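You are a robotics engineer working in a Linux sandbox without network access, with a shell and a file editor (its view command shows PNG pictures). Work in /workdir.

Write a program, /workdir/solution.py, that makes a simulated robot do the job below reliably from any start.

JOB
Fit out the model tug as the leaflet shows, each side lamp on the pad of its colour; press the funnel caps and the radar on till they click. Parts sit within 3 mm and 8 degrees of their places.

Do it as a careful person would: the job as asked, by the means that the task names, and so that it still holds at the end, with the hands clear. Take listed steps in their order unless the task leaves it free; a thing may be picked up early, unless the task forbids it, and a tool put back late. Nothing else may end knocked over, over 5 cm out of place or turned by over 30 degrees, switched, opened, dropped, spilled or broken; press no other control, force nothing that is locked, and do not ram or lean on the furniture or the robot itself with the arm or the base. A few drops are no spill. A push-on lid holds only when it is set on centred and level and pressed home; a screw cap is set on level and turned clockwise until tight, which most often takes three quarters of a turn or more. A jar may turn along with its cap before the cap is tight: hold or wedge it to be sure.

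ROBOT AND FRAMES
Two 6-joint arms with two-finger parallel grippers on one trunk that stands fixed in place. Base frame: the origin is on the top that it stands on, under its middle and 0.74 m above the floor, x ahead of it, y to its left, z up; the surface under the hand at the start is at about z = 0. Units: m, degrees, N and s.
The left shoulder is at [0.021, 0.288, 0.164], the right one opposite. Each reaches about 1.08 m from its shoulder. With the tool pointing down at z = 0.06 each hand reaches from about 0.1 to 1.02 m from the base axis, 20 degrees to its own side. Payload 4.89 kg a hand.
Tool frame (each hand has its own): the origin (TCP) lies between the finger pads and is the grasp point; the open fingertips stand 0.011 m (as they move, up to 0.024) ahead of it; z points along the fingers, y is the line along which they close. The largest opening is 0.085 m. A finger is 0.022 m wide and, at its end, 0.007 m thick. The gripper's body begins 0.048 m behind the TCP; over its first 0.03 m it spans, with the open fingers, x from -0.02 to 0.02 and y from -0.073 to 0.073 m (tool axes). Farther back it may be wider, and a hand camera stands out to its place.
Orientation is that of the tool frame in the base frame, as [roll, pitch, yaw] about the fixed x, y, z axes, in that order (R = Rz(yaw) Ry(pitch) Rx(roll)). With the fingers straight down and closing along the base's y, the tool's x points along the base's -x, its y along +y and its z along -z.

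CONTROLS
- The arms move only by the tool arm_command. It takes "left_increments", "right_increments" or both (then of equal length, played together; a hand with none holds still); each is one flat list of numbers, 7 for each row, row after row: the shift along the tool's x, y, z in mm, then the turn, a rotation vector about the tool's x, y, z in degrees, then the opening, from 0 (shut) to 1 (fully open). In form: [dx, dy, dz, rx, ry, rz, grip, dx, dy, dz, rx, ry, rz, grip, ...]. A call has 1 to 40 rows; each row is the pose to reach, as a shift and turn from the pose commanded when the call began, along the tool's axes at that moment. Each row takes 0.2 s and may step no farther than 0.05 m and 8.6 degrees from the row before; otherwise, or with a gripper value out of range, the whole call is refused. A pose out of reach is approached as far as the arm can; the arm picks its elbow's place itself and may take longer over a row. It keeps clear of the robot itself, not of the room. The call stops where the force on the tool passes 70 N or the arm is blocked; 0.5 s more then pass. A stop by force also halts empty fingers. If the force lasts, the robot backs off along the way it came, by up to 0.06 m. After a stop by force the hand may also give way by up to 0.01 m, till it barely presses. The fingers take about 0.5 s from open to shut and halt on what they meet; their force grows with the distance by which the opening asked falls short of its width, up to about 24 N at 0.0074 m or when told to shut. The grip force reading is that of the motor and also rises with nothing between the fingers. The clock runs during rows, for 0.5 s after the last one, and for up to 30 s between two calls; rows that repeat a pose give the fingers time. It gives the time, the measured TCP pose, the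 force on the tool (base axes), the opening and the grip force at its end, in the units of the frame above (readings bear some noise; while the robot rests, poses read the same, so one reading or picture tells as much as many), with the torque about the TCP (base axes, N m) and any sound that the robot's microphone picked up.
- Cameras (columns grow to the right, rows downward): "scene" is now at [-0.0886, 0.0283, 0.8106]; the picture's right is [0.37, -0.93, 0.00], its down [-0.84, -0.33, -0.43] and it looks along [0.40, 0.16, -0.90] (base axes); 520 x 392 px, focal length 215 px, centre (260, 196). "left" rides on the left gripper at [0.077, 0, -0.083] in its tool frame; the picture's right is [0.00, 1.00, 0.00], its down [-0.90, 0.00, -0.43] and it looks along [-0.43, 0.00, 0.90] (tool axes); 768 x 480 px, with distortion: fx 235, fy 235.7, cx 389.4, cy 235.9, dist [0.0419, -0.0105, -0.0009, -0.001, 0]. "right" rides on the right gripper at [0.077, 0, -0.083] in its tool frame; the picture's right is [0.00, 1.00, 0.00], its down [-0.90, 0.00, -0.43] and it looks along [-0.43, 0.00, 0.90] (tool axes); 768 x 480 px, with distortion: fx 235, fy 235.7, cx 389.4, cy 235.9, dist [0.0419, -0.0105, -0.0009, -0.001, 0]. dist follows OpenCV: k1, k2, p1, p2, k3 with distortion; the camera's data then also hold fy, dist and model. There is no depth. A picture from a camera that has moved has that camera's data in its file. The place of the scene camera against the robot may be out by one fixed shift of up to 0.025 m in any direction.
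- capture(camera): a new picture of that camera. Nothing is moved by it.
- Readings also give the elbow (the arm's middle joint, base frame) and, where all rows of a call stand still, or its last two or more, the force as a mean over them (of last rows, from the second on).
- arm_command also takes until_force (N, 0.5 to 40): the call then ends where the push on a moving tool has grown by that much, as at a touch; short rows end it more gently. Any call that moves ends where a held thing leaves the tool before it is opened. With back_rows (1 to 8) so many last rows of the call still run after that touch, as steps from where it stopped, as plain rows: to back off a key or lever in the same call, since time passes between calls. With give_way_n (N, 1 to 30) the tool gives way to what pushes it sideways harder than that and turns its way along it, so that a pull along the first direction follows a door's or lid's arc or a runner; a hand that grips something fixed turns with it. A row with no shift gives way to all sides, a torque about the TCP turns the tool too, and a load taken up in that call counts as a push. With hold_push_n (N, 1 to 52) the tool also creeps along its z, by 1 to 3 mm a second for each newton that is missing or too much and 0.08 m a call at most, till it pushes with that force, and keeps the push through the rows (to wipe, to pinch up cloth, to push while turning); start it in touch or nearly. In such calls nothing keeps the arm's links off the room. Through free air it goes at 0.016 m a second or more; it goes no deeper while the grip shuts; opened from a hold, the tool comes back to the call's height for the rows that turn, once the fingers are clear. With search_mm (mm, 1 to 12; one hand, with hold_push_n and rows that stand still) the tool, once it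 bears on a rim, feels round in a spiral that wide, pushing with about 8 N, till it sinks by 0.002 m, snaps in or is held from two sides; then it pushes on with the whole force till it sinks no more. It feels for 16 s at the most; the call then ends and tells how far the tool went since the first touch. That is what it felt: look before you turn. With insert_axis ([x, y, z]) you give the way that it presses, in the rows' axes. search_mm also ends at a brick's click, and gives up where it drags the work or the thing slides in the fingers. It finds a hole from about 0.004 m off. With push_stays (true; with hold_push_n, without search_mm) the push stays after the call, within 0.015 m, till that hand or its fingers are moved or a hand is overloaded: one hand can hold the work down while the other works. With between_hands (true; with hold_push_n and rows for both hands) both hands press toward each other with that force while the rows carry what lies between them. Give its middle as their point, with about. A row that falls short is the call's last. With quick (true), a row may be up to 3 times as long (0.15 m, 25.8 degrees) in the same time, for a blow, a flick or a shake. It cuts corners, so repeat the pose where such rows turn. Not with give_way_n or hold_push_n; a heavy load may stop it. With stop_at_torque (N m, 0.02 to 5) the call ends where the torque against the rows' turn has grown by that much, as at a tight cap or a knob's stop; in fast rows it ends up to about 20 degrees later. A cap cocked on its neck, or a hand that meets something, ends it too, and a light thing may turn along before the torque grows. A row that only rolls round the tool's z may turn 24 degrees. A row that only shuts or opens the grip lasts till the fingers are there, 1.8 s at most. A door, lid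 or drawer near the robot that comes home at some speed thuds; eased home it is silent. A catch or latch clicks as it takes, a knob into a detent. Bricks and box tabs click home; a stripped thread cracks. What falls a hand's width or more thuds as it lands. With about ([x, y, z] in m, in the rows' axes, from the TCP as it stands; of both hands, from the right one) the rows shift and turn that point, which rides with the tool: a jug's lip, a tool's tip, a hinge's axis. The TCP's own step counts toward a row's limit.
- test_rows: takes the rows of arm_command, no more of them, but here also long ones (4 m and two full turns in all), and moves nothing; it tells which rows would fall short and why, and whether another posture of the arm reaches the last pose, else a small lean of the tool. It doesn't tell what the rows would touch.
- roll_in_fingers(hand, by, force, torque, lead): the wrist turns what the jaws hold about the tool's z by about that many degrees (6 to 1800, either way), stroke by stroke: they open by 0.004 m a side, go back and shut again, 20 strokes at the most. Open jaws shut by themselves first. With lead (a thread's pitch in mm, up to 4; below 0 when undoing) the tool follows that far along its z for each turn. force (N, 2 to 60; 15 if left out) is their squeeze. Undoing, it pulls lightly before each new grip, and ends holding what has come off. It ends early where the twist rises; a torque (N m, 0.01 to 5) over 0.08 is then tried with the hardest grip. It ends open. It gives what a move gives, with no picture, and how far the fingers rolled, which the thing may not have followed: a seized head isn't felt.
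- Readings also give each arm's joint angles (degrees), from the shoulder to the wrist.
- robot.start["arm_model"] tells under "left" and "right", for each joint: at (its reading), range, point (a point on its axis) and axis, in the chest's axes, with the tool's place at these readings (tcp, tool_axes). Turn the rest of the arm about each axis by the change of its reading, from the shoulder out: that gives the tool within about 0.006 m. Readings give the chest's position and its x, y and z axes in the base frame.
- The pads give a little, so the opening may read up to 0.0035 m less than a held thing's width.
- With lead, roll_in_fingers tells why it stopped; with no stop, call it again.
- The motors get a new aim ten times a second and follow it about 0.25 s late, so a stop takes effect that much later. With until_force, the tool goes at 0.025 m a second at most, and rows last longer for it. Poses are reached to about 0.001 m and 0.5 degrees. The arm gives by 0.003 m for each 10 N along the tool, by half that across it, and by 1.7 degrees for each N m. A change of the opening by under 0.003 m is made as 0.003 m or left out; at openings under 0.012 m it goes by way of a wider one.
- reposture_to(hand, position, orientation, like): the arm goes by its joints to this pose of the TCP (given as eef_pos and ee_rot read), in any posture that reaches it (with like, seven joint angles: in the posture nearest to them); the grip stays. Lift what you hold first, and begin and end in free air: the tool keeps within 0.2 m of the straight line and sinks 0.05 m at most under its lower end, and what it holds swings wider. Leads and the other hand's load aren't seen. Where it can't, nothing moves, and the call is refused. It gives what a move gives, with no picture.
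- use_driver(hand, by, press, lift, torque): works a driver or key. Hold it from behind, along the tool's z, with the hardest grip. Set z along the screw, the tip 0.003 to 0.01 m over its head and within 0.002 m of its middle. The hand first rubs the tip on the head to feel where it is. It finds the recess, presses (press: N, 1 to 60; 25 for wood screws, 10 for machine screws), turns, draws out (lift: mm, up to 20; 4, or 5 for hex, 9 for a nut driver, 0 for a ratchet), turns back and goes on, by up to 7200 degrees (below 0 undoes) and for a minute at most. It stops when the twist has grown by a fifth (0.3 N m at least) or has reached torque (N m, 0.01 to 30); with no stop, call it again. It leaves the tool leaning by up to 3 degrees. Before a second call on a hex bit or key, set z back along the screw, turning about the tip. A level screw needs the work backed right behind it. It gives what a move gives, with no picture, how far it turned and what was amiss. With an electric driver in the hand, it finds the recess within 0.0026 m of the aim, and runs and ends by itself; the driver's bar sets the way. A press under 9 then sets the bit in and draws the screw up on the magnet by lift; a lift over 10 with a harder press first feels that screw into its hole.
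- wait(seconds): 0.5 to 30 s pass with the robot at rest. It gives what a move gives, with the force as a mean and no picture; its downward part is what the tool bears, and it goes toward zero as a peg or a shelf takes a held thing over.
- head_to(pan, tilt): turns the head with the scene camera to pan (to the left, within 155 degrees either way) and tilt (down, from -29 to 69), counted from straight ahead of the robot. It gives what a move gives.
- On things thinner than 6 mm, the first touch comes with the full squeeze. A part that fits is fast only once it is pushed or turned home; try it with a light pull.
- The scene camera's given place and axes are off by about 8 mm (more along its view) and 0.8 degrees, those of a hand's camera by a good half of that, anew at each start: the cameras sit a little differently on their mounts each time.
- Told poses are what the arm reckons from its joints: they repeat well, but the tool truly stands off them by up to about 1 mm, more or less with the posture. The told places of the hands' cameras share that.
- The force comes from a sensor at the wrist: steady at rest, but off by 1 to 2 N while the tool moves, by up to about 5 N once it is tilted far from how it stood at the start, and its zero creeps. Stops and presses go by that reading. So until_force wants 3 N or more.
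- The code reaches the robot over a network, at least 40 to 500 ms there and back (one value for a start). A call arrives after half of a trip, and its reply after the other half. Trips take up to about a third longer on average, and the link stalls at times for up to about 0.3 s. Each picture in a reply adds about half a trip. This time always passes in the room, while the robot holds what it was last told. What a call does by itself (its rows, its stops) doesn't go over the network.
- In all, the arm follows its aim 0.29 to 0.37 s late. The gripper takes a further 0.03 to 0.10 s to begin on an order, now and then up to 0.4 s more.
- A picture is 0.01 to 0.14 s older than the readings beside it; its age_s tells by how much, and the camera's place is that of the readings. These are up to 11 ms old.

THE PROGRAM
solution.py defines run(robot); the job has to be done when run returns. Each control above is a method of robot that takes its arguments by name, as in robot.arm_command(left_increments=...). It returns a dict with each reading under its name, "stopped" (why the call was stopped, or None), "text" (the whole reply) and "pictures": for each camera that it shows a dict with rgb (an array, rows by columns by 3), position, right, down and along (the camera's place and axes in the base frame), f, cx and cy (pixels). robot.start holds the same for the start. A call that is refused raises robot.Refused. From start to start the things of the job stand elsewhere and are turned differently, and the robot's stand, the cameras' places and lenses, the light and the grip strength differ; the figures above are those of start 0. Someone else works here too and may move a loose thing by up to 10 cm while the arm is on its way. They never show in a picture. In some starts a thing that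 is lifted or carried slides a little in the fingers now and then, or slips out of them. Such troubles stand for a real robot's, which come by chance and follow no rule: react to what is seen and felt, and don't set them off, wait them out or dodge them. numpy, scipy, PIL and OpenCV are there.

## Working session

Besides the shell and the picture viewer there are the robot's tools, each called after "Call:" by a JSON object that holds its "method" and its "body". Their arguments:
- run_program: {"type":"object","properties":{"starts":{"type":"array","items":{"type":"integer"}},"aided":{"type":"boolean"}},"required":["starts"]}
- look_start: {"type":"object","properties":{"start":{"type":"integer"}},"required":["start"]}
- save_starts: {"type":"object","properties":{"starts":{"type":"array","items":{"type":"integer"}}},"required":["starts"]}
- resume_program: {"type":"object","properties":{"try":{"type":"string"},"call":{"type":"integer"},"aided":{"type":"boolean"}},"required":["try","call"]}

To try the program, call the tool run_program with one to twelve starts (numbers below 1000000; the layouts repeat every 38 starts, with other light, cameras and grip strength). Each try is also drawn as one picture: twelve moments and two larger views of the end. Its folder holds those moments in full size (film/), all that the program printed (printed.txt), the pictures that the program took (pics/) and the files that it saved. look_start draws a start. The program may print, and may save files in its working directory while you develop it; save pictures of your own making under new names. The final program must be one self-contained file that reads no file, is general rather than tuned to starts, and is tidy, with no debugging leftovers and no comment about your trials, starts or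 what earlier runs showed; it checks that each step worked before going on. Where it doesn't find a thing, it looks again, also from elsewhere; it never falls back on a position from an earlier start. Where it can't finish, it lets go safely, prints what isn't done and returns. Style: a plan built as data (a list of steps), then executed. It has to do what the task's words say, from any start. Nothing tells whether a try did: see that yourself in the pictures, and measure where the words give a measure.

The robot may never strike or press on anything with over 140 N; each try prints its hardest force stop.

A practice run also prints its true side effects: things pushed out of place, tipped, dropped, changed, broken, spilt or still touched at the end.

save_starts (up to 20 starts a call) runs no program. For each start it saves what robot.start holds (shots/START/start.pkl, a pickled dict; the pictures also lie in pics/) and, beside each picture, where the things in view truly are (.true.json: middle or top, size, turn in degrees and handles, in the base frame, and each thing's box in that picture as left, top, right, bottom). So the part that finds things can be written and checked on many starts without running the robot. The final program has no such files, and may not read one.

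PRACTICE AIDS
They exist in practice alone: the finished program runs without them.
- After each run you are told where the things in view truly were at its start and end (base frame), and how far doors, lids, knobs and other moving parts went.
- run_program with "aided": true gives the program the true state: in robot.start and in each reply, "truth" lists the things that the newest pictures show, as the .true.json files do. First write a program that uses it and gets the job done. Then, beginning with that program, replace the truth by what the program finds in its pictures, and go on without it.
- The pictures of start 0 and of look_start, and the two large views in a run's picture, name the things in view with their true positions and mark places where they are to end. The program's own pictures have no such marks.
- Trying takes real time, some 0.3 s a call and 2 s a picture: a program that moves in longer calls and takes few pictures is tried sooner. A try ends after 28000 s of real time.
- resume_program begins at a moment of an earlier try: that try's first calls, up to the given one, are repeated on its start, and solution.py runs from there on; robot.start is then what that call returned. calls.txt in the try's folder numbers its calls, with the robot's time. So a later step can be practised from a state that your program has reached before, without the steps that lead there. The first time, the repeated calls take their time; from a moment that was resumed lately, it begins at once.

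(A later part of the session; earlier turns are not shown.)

Call:
{"method": "run_program", "body": {"starts": [229,232,234,235,240,242,245,247,249,251,254,265]}}

```text
start 229: the program ran to its end; ended at 1120 s after 586 calls; force stops 0; side effects: none; picture: runs/022_start229/film.png
truly, at the start (base frame, m): tug hull middle [0.2, 0.065, 0.046], turned 105.0 degrees; deckhouse middle [0.203, 0.357, 0.027], turned 63.0 degrees; wheelhouse middle [0.477, 0.37, 0.023], turned 63.0 degrees; funnel middle [0.205, -0.216, 0.032], turned -165.0 degrees; funnel middle [0.344, -0.392, 0.032], turned 96.0 degrees; wheelhouse roof middle [0.432, 0.178, 0.019], turned 8.0 degrees; mast middle [0.388, -0.293, 0.039], turned -163.0 degrees; searchlight middle [0.398, -0.385, 0.021], turned -39.0 degrees; red side lamp middle [0.338, -0.142, 0.018], turned 50.0 degrees; green side lamp middle [0.453, -0.084, 0.018], turned -1.0 degrees; towing winch middle [0.361, 0.362, 0.024], turned -17.0 degrees; work boat middle [0.43, 0.289, 0.017], turned 74.0 degrees; bollard middle [0.319, -0.251, 0.018], turned -165.0 degrees; bollard middle [0.404, -0.257, 0.018], turned -8.0 degrees; bollard middle [0.368, -0.18, 0.018], turned -66.0 degrees; bollard middle [0.447, -0.207, 0.018], turned 143.0 degrees
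truly, at the end (base frame, m): tug hull middle [0.2, 0.065, 0.046], turned 105.0 degrees; deckhouse middle [0.195, 0.086, 0.093], turned 105.0 degrees; wheelhouse middle [0.187, 0.115, 0.121], turned 105.0 degrees; funnel middle [0.219, 0.053, 0.126], turned -160.0 degrees; funnel middle [0.19, 0.045, 0.126], turned -175.0 degrees; wheelhouse roof middle [0.187, 0.115, 0.143], turned 106.0 degrees; mast middle [0.193, 0.096, 0.175], turned -58.0 degrees; searchlight middle [0.182, 0.134, 0.157], turned 105.0 degrees; red side lamp middle [0.167, 0.109, 0.154], turned 57.0 degrees; green side lamp middle [0.208, 0.12, 0.154], turned -32.0 degrees; towing winch middle [0.217, 0.001, 0.09], turned -75.0 degrees; work boat middle [0.229, -0.043, 0.083], turned 105.0 degrees; capstan middle [0.164, 0.2, 0.087], turned 143.0 degrees; bollard middle [0.259, -0.072, 0.084], turned -124.0 degrees; bollard middle [0.217, -0.084, 0.084], turned -15.0 degrees; bollard middle [0.199, 0.176, 0.084], turned -28.0 degrees
The tug is fitted out.

start 232: the program ran to its end; ended at 1292 s after 597 calls; force stops 0; side effects: none; picture: runs/022_start232/film.png
truly, at the start (base frame, m): tug hull middle [0.265, 0.055, 0.046], turned -90.0 degrees; deckhouse middle [0.189, 0.318, 0.026], turned 10.0 degrees; wheelhouse middle [0.444, 0.238, 0.027], turned 127.0 degrees; funnel middle [0.127, -0.018, 0.024], turned 17.0 degrees; funnel middle [0.476, -0.365, 0.011], turned 4.0 degrees; wheelhouse roof middle [0.453, 0.45, 0.018], turned 135.0 degrees; mast middle [0.404, 0.099, 0.039], turned -128.0 degrees; searchlight middle [0.382, -0.343, 0.013], turned -13.0 degrees; red side lamp middle [0.342, -0.133, 0.018], turned 47.0 degrees; green side lamp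 middle [0.329, -0.238, 0.018], turned -12.0 degrees; towing winch middle [0.222, 0.401, 0.024], turned 68.0 degrees; work boat middle [0.354, 0.191, 0.017], turned 161.0 degrees; capstan middle [0.33, -0.349, 0.01], turned -144.0 degrees; bollard middle [0.362, -0.08, 0.018], turned 69.0 degrees; bollard middle [0.448, -0.035, 0.018], turned 56.0 degrees; bollard middle [0.486, -0.296, 0.007], turned 72.0 degrees
truly, at the end (base frame, m): tug hull middle [0.265, 0.055, 0.046], turned -90.0 degrees; deckhouse middle [0.265, 0.033, 0.093], turned -90.0 degrees; funnel middle [0.28, 0.071, 0.126], turned 25.0 degrees; funnel middle [0.25, 0.07, 0.126], turned -166.0 degrees; wheelhouse roof middle [0.265, 0.002, 0.143], turned -90.0 degrees; mast middle [0.266, 0.022, 0.175], turned -166.0 degrees; searchlight middle [0.266, -0.018, 0.157], turned -90.0 degrees; red side lamp middle [0.287, 0.003, 0.154], turned 120.0 degrees; green side lamp middle [0.245, 0.003, 0.154], turned 37.0 degrees; towing winch middle [0.265, 0.121, 0.09], turned -90.0 degrees; work boat middle [0.265, 0.167, 0.083], turned 90.0 degrees; capstan middle [0.265, -0.085, 0.087], turned -30.0 degrees; bollard middle [0.243, 0.203, 0.084], turned 99.0 degrees; bollard middle [0.292, -0.053, 0.084], turned 77.0 degrees; bollard middle [0.238, -0.053, 0.084], turned 30.0 degrees; bollard middle [0.287, 0.203, 0.084], turned 118.0 degrees
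The tug is fitted out.

start 234: the program ran to its end; ended at 1098 s after 599 calls; force stops 0; side effects: none; picture: runs/022_start234/film.png
truly, at the start (base frame, m): tug hull middle [0.209, 0.042, 0.044], turned 123.0 degrees; deckhouse middle [0.21, 0.322, 0.027], turned -163.0 degrees; wheelhouse middle [0.225, 0.458, 0.024], turned 177.0 degrees; funnel middle [0.227, -0.177, 0.032], turned -90.0 degrees; funnel middle [0.196, -0.233, 0.032], turned -145.0 degrees; wheelhouse roof middle [0.417, 0.205, 0.019], turned -179.0 degrees; mast middle [0.387, 0.128, 0.039], turned -103.0 degrees; red side lamp middle [0.484, 0.033, 0.01], turned -58.0 degrees; green side lamp middle [0.447, -0.304, 0.018], turned -157.0 degrees; towing winch middle [0.348, 0.424, 0.024], turned 4.0 degrees; work boat middle [0.453, 0.34, 0.017], turned -114.0 degrees; capstan middle [0.388, -0.325, 0.021], turned 163.0 degrees; bollard middle [0.306, -0.199, 0.018], turned -169.0 degrees; bollard middle [0.492, -0.139, 0.007], turned -89.0 degrees; bollard middle [0.38, -0.192, 0.018], turned -174.0 degrees; bollard middle [0.458, 0.134, 0.018], turned 176.0 degrees
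truly, at the end (base frame, m): tug hull middle [0.209, 0.042, 0.044], turned 123.0 degrees; deckhouse middle [0.195, 0.06, 0.091], turned 123.0 degrees; funnel middle [0.226, 0.037, 0.125], turned -75.0 degrees; funnel middle [0.202, 0.02, 0.124], turned 171.0 degrees; wheelhouse roof middle [0.176, 0.086, 0.14], turned 124.0 degrees; mast middle [0.186, 0.069, 0.173], turned -135.0 degrees; searchlight middle [0.165, 0.102, 0.154], turned 124.0 degrees; red side lamp middle [0.159, 0.073, 0.151], turned 164.0 degrees; towing winch middle [0.243, -0.013, 0.09], turned 123.0 degrees; work boat middle [0.269, -0.051, 0.085], turned -57.0 degrees; capstan middle [0.131, 0.159, 0.082], turned -134.0 degrees; bollard middle [0.27, -0.094, 0.085], turned -154.0 degrees; bollard middle [0.171, 0.147, 0.081], turned 40.0 degrees; bollard middle [0.307, -0.069, 0.087], turned -162.0 degrees; bollard middle [0.126, 0.118, 0.079], turned -162.0 degrees; funnel cap middle [0.225, 0.037, 0.15], turned -21.0 degrees
searchlight: the part slipped out of the fingers
The tug is fitted out.

start 235: the program ran to its end; ended at 1132 s after 552 calls; force stops 0; side effects: none; picture: runs/022_start235/film.png
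truly, at the start (base frame, m): tug hull middle [0.268, -0.031, 0.046], turned -91.0 degrees; deckhouse middle [0.21, 0.355, 0.027], turned 91.0 degrees; wheelhouse middle [0.402, 0.125, 0.027], turned -87.0 degrees; funnel middle [0.141, -0.132, 0.024], turned 34.0 degrees; funnel middle [0.259, -0.304, 0.032], turned 74.0 degrees; wheelhouse roof middle [0.349, 0.287, 0.019], turned -52.0 degrees; mast middle [0.386, -0.009, 0.039], turned 83.0 degrees; searchlight middle [0.266, -0.416, 0.021], turned 30.0 degrees; red side lamp middle [0.447, -0.28, 0.018], turned -28.0 degrees; green side lamp middle [0.48, -0.209, 0.01], turned 98.0 degrees; towing winch middle [0.442, 0.365, 0.021], turned 88.0 degrees; work boat middle [0.465, 0.218, 0.017], turned 146.0 degrees; capstan middle [0.394, -0.413, 0.021], turned -25.0 degrees; bollard middle [0.314, -0.268, 0.018], turned -16.0 degrees; bollard middle [0.405, -0.309, 0.018], turned -44.0 degrees; bollard middle [0.425, -0.367, 0.018], turned -63.0 degrees
truly, at the end (base frame, m): tug hull middle [0.268, -0.031, 0.046], turned -91.0 degrees; deckhouse middle [0.268, -0.053, 0.093], turned -91.0 degrees; wheelhouse middle [0.267, -0.083, 0.121], turned -92.0 degrees; funnel middle [0.254, -0.015, 0.126], turned -1.0 degrees; funnel middle [0.284, -0.015, 0.126], turned 94.0 degrees; wheelhouse roof middle [0.267, -0.083, 0.143], turned -92.0 degrees; mast middle [0.268, -0.063, 0.175], turned 133.0 degrees; searchlight middle [0.267, -0.103, 0.157], turned -94.0 degrees; red side lamp middle [0.289, -0.083, 0.154], turned -8.0 degrees; green side lamp middle [0.246, -0.081, 0.154], turned -96.0 degrees; towing winch middle [0.27, 0.035, 0.09], turned 89.0 degrees; work boat middle [0.271, 0.081, 0.083],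 turned 89.0 degrees; capstan middle [0.264, -0.172, 0.087], turned 4.0 degrees; bollard middle [0.292, -0.14, 0.084], turned 4.0 degrees; bollard middle [0.25, 0.117, 0.084], turned 20.0 degrees; bollard middle [0.294, 0.116, 0.084], turned 10.0 degrees
wheelhouse: the wheelhouse does not show where it was
The tug is fitted out.

start 240: the program ran to its end; ended at 1106 s after 591 calls; force stops 0; side effects: none; picture: runs/022_start240/film.png
truly, at the start (base frame, m): tug hull middle [0.215, 0.005, 0.046], turned -90.0 degrees; deckhouse middle [0.135, 0.283, 0.026], turned 36.0 degrees; wheelhouse middle [0.357, 0.209, 0.027], turned -21.0 degrees; funnel middle [0.102, -0.091, 0.024], turned -167.0 degrees; funnel middle [0.416, -0.38, 0.032], turned 28.0 degrees; wheelhouse roof middle [0.28, 0.249, 0.019], turned -90.0 degrees; mast middle [0.347, -0.006, 0.039], turned 0.0 degrees; searchlight middle [0.357, -0.364, 0.021], turned -79.0 degrees; red side lamp middle [0.334, -0.314, 0.018], turned -64.0 degrees; green side lamp middle [0.402, -0.268, 0.018], turned 44.0 degrees; towing winch middle [0.434, 0.299, 0.022], turned -165.0 degrees; work boat middle [0.286, 0.334, 0.017], turned 46.0 degrees; capstan middle [0.121, -0.27, 0.01], turned -83.0 degrees; bollard middle [0.388, -0.316, 0.018], turned 47.0 degrees; bollard middle [0.432, -0.309, 0.01], turned -41.0 degrees; bollard middle [0.262, -0.206, 0.018], turned 49.0 degrees
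truly, at the end (base frame, m): tug hull middle [0.215, 0.005, 0.046], turned -90.0 degrees; deckhouse middle [0.215, -0.017, 0.093], turned -90.0 degrees; funnel middle [0.2, 0.02, 0.126], turned 140.0 degrees; funnel middle [0.23, 0.02, 0.126], turned 86.0 degrees; wheelhouse roof middle [0.215, -0.047, 0.143], turned -91.0 degrees; mast middle [0.215, -0.027, 0.175], turned -5.0 degrees; searchlight middle [0.214, -0.067, 0.157], turned -89.0 degrees; red side lamp middle [0.236, -0.046, 0.154], turned 12.0 degrees; green side lamp middle [0.194, -0.045, 0.154], turned 83.0 degrees; towing winch middle [0.215, 0.071, 0.09], turned -90.0 degrees; work boat middle [0.215, 0.117, 0.083], turned -90.0 degrees; capstan middle [0.215, -0.135, 0.087], turned 22.0 degrees; bollard middle [0.237, 0.153, 0.084], turned 114.0 degrees; bollard middle [0.193, 0.153, 0.084], turned 70.0 degrees; bollard middle [0.188, -0.103, 0.084], turned 95.0 degrees; bollard middle [0.242, -0.103, 0.084], turned 117.0 degrees
The tug is fitted out.

start 242: the program ran to its end; ended at 1163 s after 623 calls; force stops 0; side effects: none; picture: runs/022_start242/film.png
truly, at the start (base frame, m): tug hull middle [0.265, -0.045, 0.046], turned -90.0 degrees; deckhouse middle [0.182, 0.31, 0.025], turned 13.0 degrees; wheelhouse middle [0.439, 0.224, 0.027], turned 55.0 degrees; funnel middle [0.149, -0.232, 0.024], turned 162.0 degrees; funnel middle [0.409, -0.422, 0.032], turned -167.0 degrees; wheelhouse roof middle [0.33, 0.233, 0.019], turned -44.0 degrees; mast middle [0.422, -0.36, 0.039], turned 7.0 degrees; searchlight middle [0.23, -0.434, 0.021], turned -131.0 degrees; red side lamp middle [0.402, -0.124, 0.018], turned -74.0 degrees; green side lamp middle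 [0.371, -0.223, 0.018], turned -54.0 degrees; towing winch middle [0.366, 0.316, 0.024], turned -122.0 degrees; work boat middle [0.404, 0.104, 0.017], turned -152.0 degrees; capstan middle [0.278, -0.392, 0.021], turned -176.0 degrees; bollard middle [0.425, -0.056, 0.018], turned 162.0 degrees; bollard middle [0.341, -0.386, 0.018], turned 144.0 degrees; bollard middle [0.437, -0.236, 0.018], turned -102.0 degrees
truly, at the end (base frame, m): tug hull middle [0.265, -0.045, 0.046], turned -90.0 degrees; deckhouse middle [0.265, -0.067, 0.093], turned -90.0 degrees; wheelhouse middle [0.265, -0.097, 0.121], turned -90.0 degrees; funnel middle [0.25, -0.03, 0.126], turned 106.0 degrees; funnel middle [0.28, -0.029, 0.126], turned -76.0 degrees; wheelhouse roof middle [0.266, -0.098, 0.143], turned -90.0 degrees; mast middle [0.265, -0.078, 0.175], turned -13.0 degrees; searchlight middle [0.265, -0.118, 0.157], turned -91.0 degrees; red side lamp middle [0.287, -0.096, 0.154], turned -18.0 degrees; green side lamp middle [0.245, -0.097, 0.154], turned -16.0 degrees; towing winch middle [0.265, 0.021, 0.09], turned -90.0 degrees; work boat middle [0.265, 0.067, 0.083], turned 90.0 degrees; capstan middle [0.265, -0.185, 0.087], turned -155.0 degrees; bollard middle [0.238, -0.153, 0.084], turned 156.0 degrees; bollard middle [0.287, 0.103, 0.084], turned -137.0 degrees; bollard middle [0.292, -0.153, 0.084], turned -73.0 degrees
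searchlight: the part slipped out of the fingers
radar: the part slipped out of the fingers
radar: the part slipped out of the fingers
The tug is fitted out.

start 245: the program ran to its end; ended at 1320 s after 672 calls; force stops 0; side effects: none; picture: runs/022_start245/film.png
truly, at the start (base frame, m): tug hull middle [0.232, -0.039, 0.046], turned 89.0 degrees; deckhouse middle [0.213, 0.312, 0.027], turned 19.0 degrees; wheelhouse middle [0.375, 0.085, 0.027], turned 3.0 degrees; funnel middle [0.208, -0.249, 0.032], turned -147.0 degrees; funnel middle [0.344, -0.409, 0.032], turned 58.0 degrees; wheelhouse roof middle [0.247, 0.205, 0.019], turned -102.0 degrees; mast middle [0.37, -0.267, 0.039], turned -136.0 degrees; searchlight middle [0.175, -0.387, 0.007], turned -87.0 degrees; red side lamp middle [0.307, -0.361, 0.018], turned 27.0 degrees; green side lamp middle [0.505, -0.292, 0.01], turned -113.0 degrees; towing winch middle [0.338, 0.358, 0.02], turned 90.0 degrees; work boat middle [0.445, 0.087, 0.017], turned -35.0 degrees; capstan middle [0.227, -0.397, 0.021], turned -90.0 degrees; bollard middle [0.429, -0.401, 0.018], turned -66.0 degrees; bollard middle [0.499, -0.398, 0.01], turned 154.0 degrees; bollard middle [0.465, -0.34, 0.018], turned -156.0 degrees
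truly, at the end (base frame, m): tug hull middle [0.232, -0.039, 0.046], turned 89.0 degrees; deckhouse middle [0.232, -0.017, 0.093], turned 89.0 degrees; wheelhouse middle [0.233, 0.013, 0.121], turned 89.0 degrees; funnel middle [0.247, -0.056, 0.126], turned 160.0 degrees; funnel middle [0.217, -0.055, 0.126], turned 133.0 degrees; wheelhouse roof middle [0.233, 0.013, 0.143], turned 89.0 degrees; mast middle [0.233, -0.007, 0.175], turned 112.0 degrees; searchlight middle [0.234, 0.033, 0.157], turned 91.0 degrees; red side lamp middle [0.213, 0.012, 0.154], turned -81.0 degrees; towing winch middle [0.231, -0.105, 0.09], turned 89.0 degrees; work boat middle [0.23, -0.151, 0.083], turned -91.0 degrees; capstan middle [0.235, 0.101, 0.087], turned -35.0 degrees; bollard middle [0.207, 0.07, 0.084], turned 25.0 degrees; bollard middle [0.208, -0.186, 0.084], turned -167.0 degrees; bollard middle [0.251, -0.188, 0.084], turned -120.0 degrees; bollard middle [0.261, 0.069, 0.084], turned -7.0 degrees
bollard: the bollard does not show where it was
winch: the part slipped out of the fingers
winch: the fingers did not close on the winch as they should
The tug is fitted out.

start 247: the program ran to its end; ended at 1029 s after 528 calls; force stops 0; side effects: none; picture: runs/022_start247/film.png
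truly, at the start (base frame, m): tug hull middle [0.215, 0.02, 0.044], turned 89.0 degrees; deckhouse middle [0.309, 0.34, 0.027], turned -174.0 degrees; wheelhouse middle [0.447, 0.212, 0.027], turned -47.0 degrees; funnel middle [0.1, -0.203, 0.024], turned -57.0 degrees; funnel middle [0.293, -0.279, 0.032], turned 173.0 degrees; wheelhouse roof middle [0.187, 0.347, 0.017], turned -163.0 degrees; mast middle [0.452, -0.009, 0.039], turned 80.0 degrees; searchlight middle [0.289, -0.228, 0.021], turned 37.0 degrees; red side lamp middle [0.363, -0.143, 0.018], turned 95.0 degrees; green side lamp middle [0.431, -0.26, 0.018], turned -58.0 degrees; towing winch middle [0.486, 0.34, 0.022], turned 72.0 degrees; work boat middle [0.358, 0.252, 0.017], turned 17.0 degrees; capstan middle [0.232, -0.29, 0.021], turned 32.0 degrees; bollard middle [0.376, 0.05, 0.018], turned -117.0 degrees; bollard middle [0.372, -0.186, 0.018], turned -169.0 degrees; bollard middle [0.384, -0.237, 0.018], turned 61.0 degrees
truly, at the end (base frame, m): tug hull middle [0.215, 0.02, 0.044], turned 89.0 degrees; deckhouse middle [0.213, 0.042, 0.091], turned 89.0 degrees; funnel middle [0.196, 0.004, 0.124], turned -31.0 degrees; funnel middle [0.226, 0.003, 0.125], turned -144.0 degrees; wheelhouse roof middle [0.212, 0.072, 0.141], turned 89.0 degrees; mast middle [0.21, 0.052, 0.174], turned 131.0 degrees; searchlight middle [0.211, 0.091, 0.156], turned 89.0 degrees; red side lamp middle [0.19, 0.071, 0.152], turned 83.0 degrees; towing winch middle [0.212, -0.046, 0.089], turned -91.0 degrees; work boat middle [0.211, -0.092, 0.082], turned -91.0 degrees; capstan middle [0.216, 0.16, 0.086], turned 36.0 degrees; bollard middle [0.243, 0.128, 0.084], turned -102.0 degrees; bollard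 middle [0.233, -0.128, 0.084], turned -140.0 degrees; bollard middle [0.189, -0.127, 0.082], turned 102.0 degrees; bollard middle [0.189, 0.129, 0.082], turned -6.0 degrees; funnel cap middle [0.225, 0.003, 0.15], turned -98.0 degrees
The tug is fitted out.

start 249: the program ran to its end; ended at 1179 s after 547 calls; force stops 0; side effects: none; picture: runs/022_start249/film.png
truly, at the start (base frame, m): tug hull middle [0.258, 0.044, 0.046], turned -64.0 degrees; deckhouse middle [0.241, 0.405, 0.025], turned 102.0 degrees; wheelhouse middle [0.273, 0.292, 0.027], turned 93.0 degrees; funnel middle [0.205, -0.219, 0.032], turned -116.0 degrees; funnel middle [0.454, -0.36, 0.032], turned -87.0 degrees; wheelhouse roof middle [0.461, 0.365, 0.019], turned -53.0 degrees; mast middle [0.42, 0.015, 0.039], turned 73.0 degrees; red side lamp middle [0.457, -0.08, 0.018], turned -143.0 degrees; green side lamp middle [0.485, -0.257, 0.01], turned -159.0 degrees; towing winch middle [0.377, 0.41, 0.02], turned -97.0 degrees; work boat middle [0.459, 0.206, 0.017], turned 61.0 degrees; bollard middle [0.458, 0.047, 0.018], turned -123.0 degrees; bollard middle [0.451, -0.293, 0.018], turned 143.0 degrees; bollard middle [0.374, -0.184, 0.018], turned 36.0 degrees; bollard middle [0.444, -0.252, 0.018], turned 44.0 degrees; funnel cap middle [0.315, -0.4, 0.011], turned -175.0 degrees
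truly, at the end (base frame, m): tug hull middle [0.258, 0.044, 0.046], turned -64.0 degrees; deckhouse middle [0.268, 0.024, 0.093], turned -64.0 degrees; funnel middle [0.238, 0.052, 0.126], turned -135.0 degrees; funnel middle [0.265, 0.065, 0.126], turned -19.0 degrees; wheelhouse roof middle [0.281, -0.003, 0.143], turned -64.0 degrees; mast middle [0.273, 0.015, 0.175], turned 37.0 degrees; searchlight middle [0.29, -0.021, 0.157], turned -64.0 degrees; red side lamp middle [0.3, 0.007, 0.154], turned -64.0 degrees; green side lamp middle [0.262, -0.011, 0.154], turned 33.0 degrees; towing winch middle [0.229, 0.103, 0.09], turned -64.0 degrees; work boat middle [0.209, 0.145, 0.083], turned 116.0 degrees; capstan middle [0.319, -0.082, 0.087], turned -27.0 degrees; bollard middle [0.281, -0.065, 0.084], turned -124.0 degrees; bollard middle [0.213, 0.187, 0.084], turned -120.0 degrees; bollard middle [0.329, -0.041, 0.084], turned 67.0 degrees; bollard middle [0.174, 0.167, 0.084], turned 111.0 degrees
The tug is fitted out.

start 251: the program ran to its end; ended at 1217 s after 644 calls; force stops 0; side effects: none; picture: runs/022_start251/film.png
truly, at the start (base frame, m): tug hull middle [0.18, 0.07, 0.042], turned 91.0 degrees; deckhouse middle [0.208, 0.339, 0.027], turned -167.0 degrees; wheelhouse middle [0.45, 0.397, 0.027], turned 80.0 degrees; funnel middle [0.118, -0.152, 0.024], turned 156.0 degrees; funnel middle [0.343, -0.325, 0.032], turned 29.0 degrees; wheelhouse roof middle [0.376, 0.189, 0.019], turned -20.0 degrees; mast middle [0.474, -0.302, 0.039], turned -70.0 degrees; searchlight middle [0.277, -0.019, 0.021], turned -161.0 degrees; red side lamp middle [0.472, -0.169, 0.018], turned -33.0 degrees; green side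 lamp middle [0.321, -0.236, 0.018], turned -113.0 degrees; towing winch middle [0.362, 0.457, 0.021], turned -95.0 degrees; work boat middle [0.38, 0.301, 0.017], turned 143.0 degrees; capstan middle [0.273, -0.087, 0.021], turned -170.0 degrees; bollard middle [0.368, -0.01, 0.018], turned -85.0 degrees; bollard middle [0.492, -0.208, 0.01], turned 21.0 degrees; bollard middle [0.465, -0.264, 0.018], turned 139.0 degrees
truly, at the end (base frame, m): tug hull middle [0.18, 0.07, 0.042], turned 91.0 degrees; deckhouse middle [0.174, 0.092, 0.089], turned 91.0 degrees; wheelhouse middle [0.17, 0.121, 0.117], turned 91.0 degrees; funnel middle [0.185, 0.054, 0.124], turned 116.0 degrees; funnel middle [0.155, 0.053, 0.12], turned 94.0 degrees; wheelhouse roof middle [0.167, 0.121, 0.138], turned 92.0 degrees; mast middle [0.164, 0.101, 0.171], turned 35.0 degrees; searchlight middle [0.165, 0.141, 0.153], turned 92.0 degrees; red side lamp middle [0.145, 0.12, 0.147], turned -66.0 degrees; green side lamp middle [0.187, 0.121, 0.152], turned -18.0 degrees; towing winch middle [0.175, 0.004, 0.086], turned -89.0 degrees; work boat middle [0.177, -0.042, 0.08], turned 91.0 degrees; capstan middle [0.173, 0.21, 0.083], turned -110.0 degrees; bollard middle [0.147, 0.177, 0.077], turned -40.0 degrees; bollard middle [0.199, -0.078, 0.083], turned 53.0 degrees; bollard middle [0.155, -0.078, 0.078], turned -103.0 degrees
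bollard: the part slipped out of the fingers
green lamp: the green lamp has shifted in the fingers
The tug is fitted out.

start 254: the program ran to its end; ended at 928 s after 438 calls; force stops 0; side effects: none; picture: runs/022_start254/film.png
truly, at the start (base frame, m): tug hull middle [0.272, 0.05, 0.046], turned -91.0 degrees; deckhouse middle [0.198, 0.381, 0.025], turned -99.0 degrees; wheelhouse middle [0.454, 0.167, 0.027], turned 78.0 degrees; funnel middle [0.156, -0.053, 0.024], turned -59.0 degrees; funnel middle [0.256, -0.147, 0.032], turned 170.0 degrees; wheelhouse roof middle [0.439, 0.344, 0.019], turned 76.0 degrees; mast middle [0.514, -0.24, 0.009], turned 96.0 degrees; searchlight middle [0.334, -0.33, 0.021], turned -179.0 degrees; red side lamp middle [0.468, -0.198, 0.018], turned -57.0 degrees; green side lamp middle [0.423, -0.22, 0.018], turned 23.0 degrees; towing winch middle [0.36, 0.364, 0.024], turned 109.0 degrees; work boat middle [0.403, 0.256, 0.017], turned 165.0 degrees; capstan middle [0.388, -0.34, 0.021], turned -3.0 degrees; bollard middle [0.473, -0.097, 0.018], turned -143.0 degrees; bollard middle [0.415, -0.05, 0.018], turned -155.0 degrees; bollard middle [0.35, -0.131, 0.018], turned 44.0 degrees
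truly, at the end (base frame, m): tug hull middle [0.272, 0.05, 0.046], turned -91.0 degrees; deckhouse middle [0.198, 0.381, 0.025], turned -99.0 degrees; wheelhouse middle [0.454, 0.167, 0.027], turned 78.0 degrees; funnel middle [0.156, -0.053, 0.024], turned -59.0 degrees; funnel middle [0.256, -0.147, 0.032], turned 170.0 degrees; wheelhouse roof middle [0.439, 0.344, 0.019], turned 76.0 degrees; mast middle [0.514, -0.24, 0.009], turned 96.0 degrees; searchlight middle [0.334, -0.33, 0.021], turned -179.0 degrees; red side lamp middle [0.469, -0.198, 0.018], turned -57.0 degrees; towing winch middle [0.36, 0.364, 0.024], turned 109.0 degrees; work boat middle [0.274, 0.162, 0.083], turned 89.0 degrees; capstan middle [0.27, -0.091, 0.087], turned 13.0 degrees; bollard middle [0.298, -0.059, 0.084], turned -127.0 degrees; bollard middle [0.244, -0.058, 0.084], turned -144.0 degrees; bollard middle [0.252, 0.198, 0.084], turned 70.0 degrees; bollard middle [0.296, 0.198, 0.084], turned -78.0 degrees
winch: no winch is to be seen
winch: no winch is to be seen
winch: no winch is to be seen
winch: no winch is to be seen
winch: no winch is to be seen
winch: no winch is to be seen
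Not done: winch, deckhouse, funnel, funnel, wheelhouse, funnel cap, funnel cap, roof, searchlight, green lamp, red lamp, mast, radar

start 265: the program ran to its end; ended at 1516 s after 692 calls; force stops 0; side effects: none; picture: runs/022_start265/film.png
truly, at the start (base frame, m): tug hull middle [0.265, -0.045, 0.046], turned -90.0 degrees; deckhouse middle [0.186, 0.293, 0.026], turned 149.0 degrees; wheelhouse middle [0.251, 0.173, 0.027], turned 3.0 degrees; funnel middle [0.159, -0.249, 0.011], turned 90.0 degrees; funnel middle [0.158, -0.335, 0.011], turned 88.0 degrees; wheelhouse roof middle [0.397, 0.069, 0.019], turned 149.0 degrees; mast middle [0.457, -0.277, 0.039], turned 35.0 degrees; searchlight middle [0.49, -0.412, 0.007], turned 89.0 degrees; red side lamp middle [0.383, -0.131, 0.018], turned 63.0 degrees; green side lamp middle [0.504, -0.344, 0.01], turned -160.0 degrees; towing winch middle [0.394, 0.152, 0.024], turned 8.0 degrees; work boat middle [0.328, 0.342, 0.017], turned 175.0 degrees; capstan middle [0.255, -0.407, 0.021], turned 142.0 degrees; bollard middle [0.384, -0.373, 0.018], turned 174.0 degrees; bollard middle [0.404, -0.033, 0.018], turned -82.0 degrees; bollard middle [0.294, -0.332, 0.018], turned -163.0 degrees
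truly, at the end (base frame, m): tug hull middle [0.265, -0.045, 0.046], turned -90.0 degrees; deckhouse middle [0.265, -0.067, 0.093], turned -90.0 degrees; wheelhouse middle [0.265, -0.096, 0.121], turned -90.0 degrees; funnel middle [0.28, -0.028, 0.126], turned 76.0 degrees; funnel middle [0.25, -0.028, 0.126], turned -102.0 degrees; wheelhouse roof middle [0.265, -0.097, 0.143], turned -91.0 degrees; mast middle [0.266, -0.077, 0.175], turned 123.0 degrees; searchlight middle [0.265, -0.117, 0.157], turned -89.0 degrees; red side lamp middle [0.287, -0.097, 0.154], turned 61.0 degrees; green side lamp middle [0.245, -0.096, 0.154], turned -168.0 degrees; towing winch middle [0.265, 0.021, 0.09], turned 90.0 degrees; work boat middle [0.265, 0.067, 0.083], turned 90.0 degrees; capstan middle [0.265, -0.185, 0.087], turned 132.0 degrees; bollard middle [0.287, 0.103, 0.084], turned -105.0 degrees; bollard middle [0.292, -0.153, 0.084], turned -85.0 degrees; bollard middle [0.243, 0.103, 0.084], turned -81.0 degrees
searchlight: the searchlight has shifted in the fingers
The tug is fitted out.
```

```bash
cd /workdir && ls runs | tail -15 && wc -l src/* && cat tmp/surv.py && cat runs/022_start254/printed.txt | head -40
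```

```text
021_start220
021_start221
021_start222
022_start229
022_start232
022_start234
022_start235
022_start240
022_start242
022_start245
022_start247
022_start249
022_start251
022_start254
022_start265
   104 src/a_base.py
    61 src/b_kin.py
    50 src/c_paints.py
   135 src/c_shapes.py
    33 src/d_hand.py
    76 src/d_parts.py
   218 src/e_vision.py
    92 src/f_search.py
   323 src/g_world.py
   140 src/h_space.py
   260 src/i_moves.py
    30 src/j_plan.py
    80 src/k_hand.py
   407 src/l_job.py
    56 src/z_dev.py
  2065 total
exec(open('tmp/rec.py').read())
for d in sys.argv[1:]:
    R=Run(d+'/'); n0=R.states[0]['n']; ns=[n for n in range(1,n0+1) if R.calls[n][0]=='capture']; V=[R.view(n) for n in ns[2:]]; W=R.world(n0); old=W.loose; W.loose=[]
    t=time.time(); W.find_parts(V,aboard=False)
    print(d[-3:],round(time.time()-t),'missing',W.missing(),[f'{b.name} {b.mark:.2f} {b.edges:.2f} t{tilt(b.pose):.0f} {(b.centre*1000).round()}' for b in W.loose if b.edges<.15 or min(np.linalg.norm(o.centre-b.centre) for o in old if o.name==b.name)>.003],flush=True)
winch: no winch is to be seen
winch: no winch is to be seen
winch: no winch is to be seen
winch: no winch is to be seen
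winch: no winch is to be seen
winch: no winch is to be seen
Not done: winch, deckhouse, funnel, funnel, wheelhouse, funnel cap, funnel cap, roof, searchlight, green lamp, red lamp, mast, radar
```

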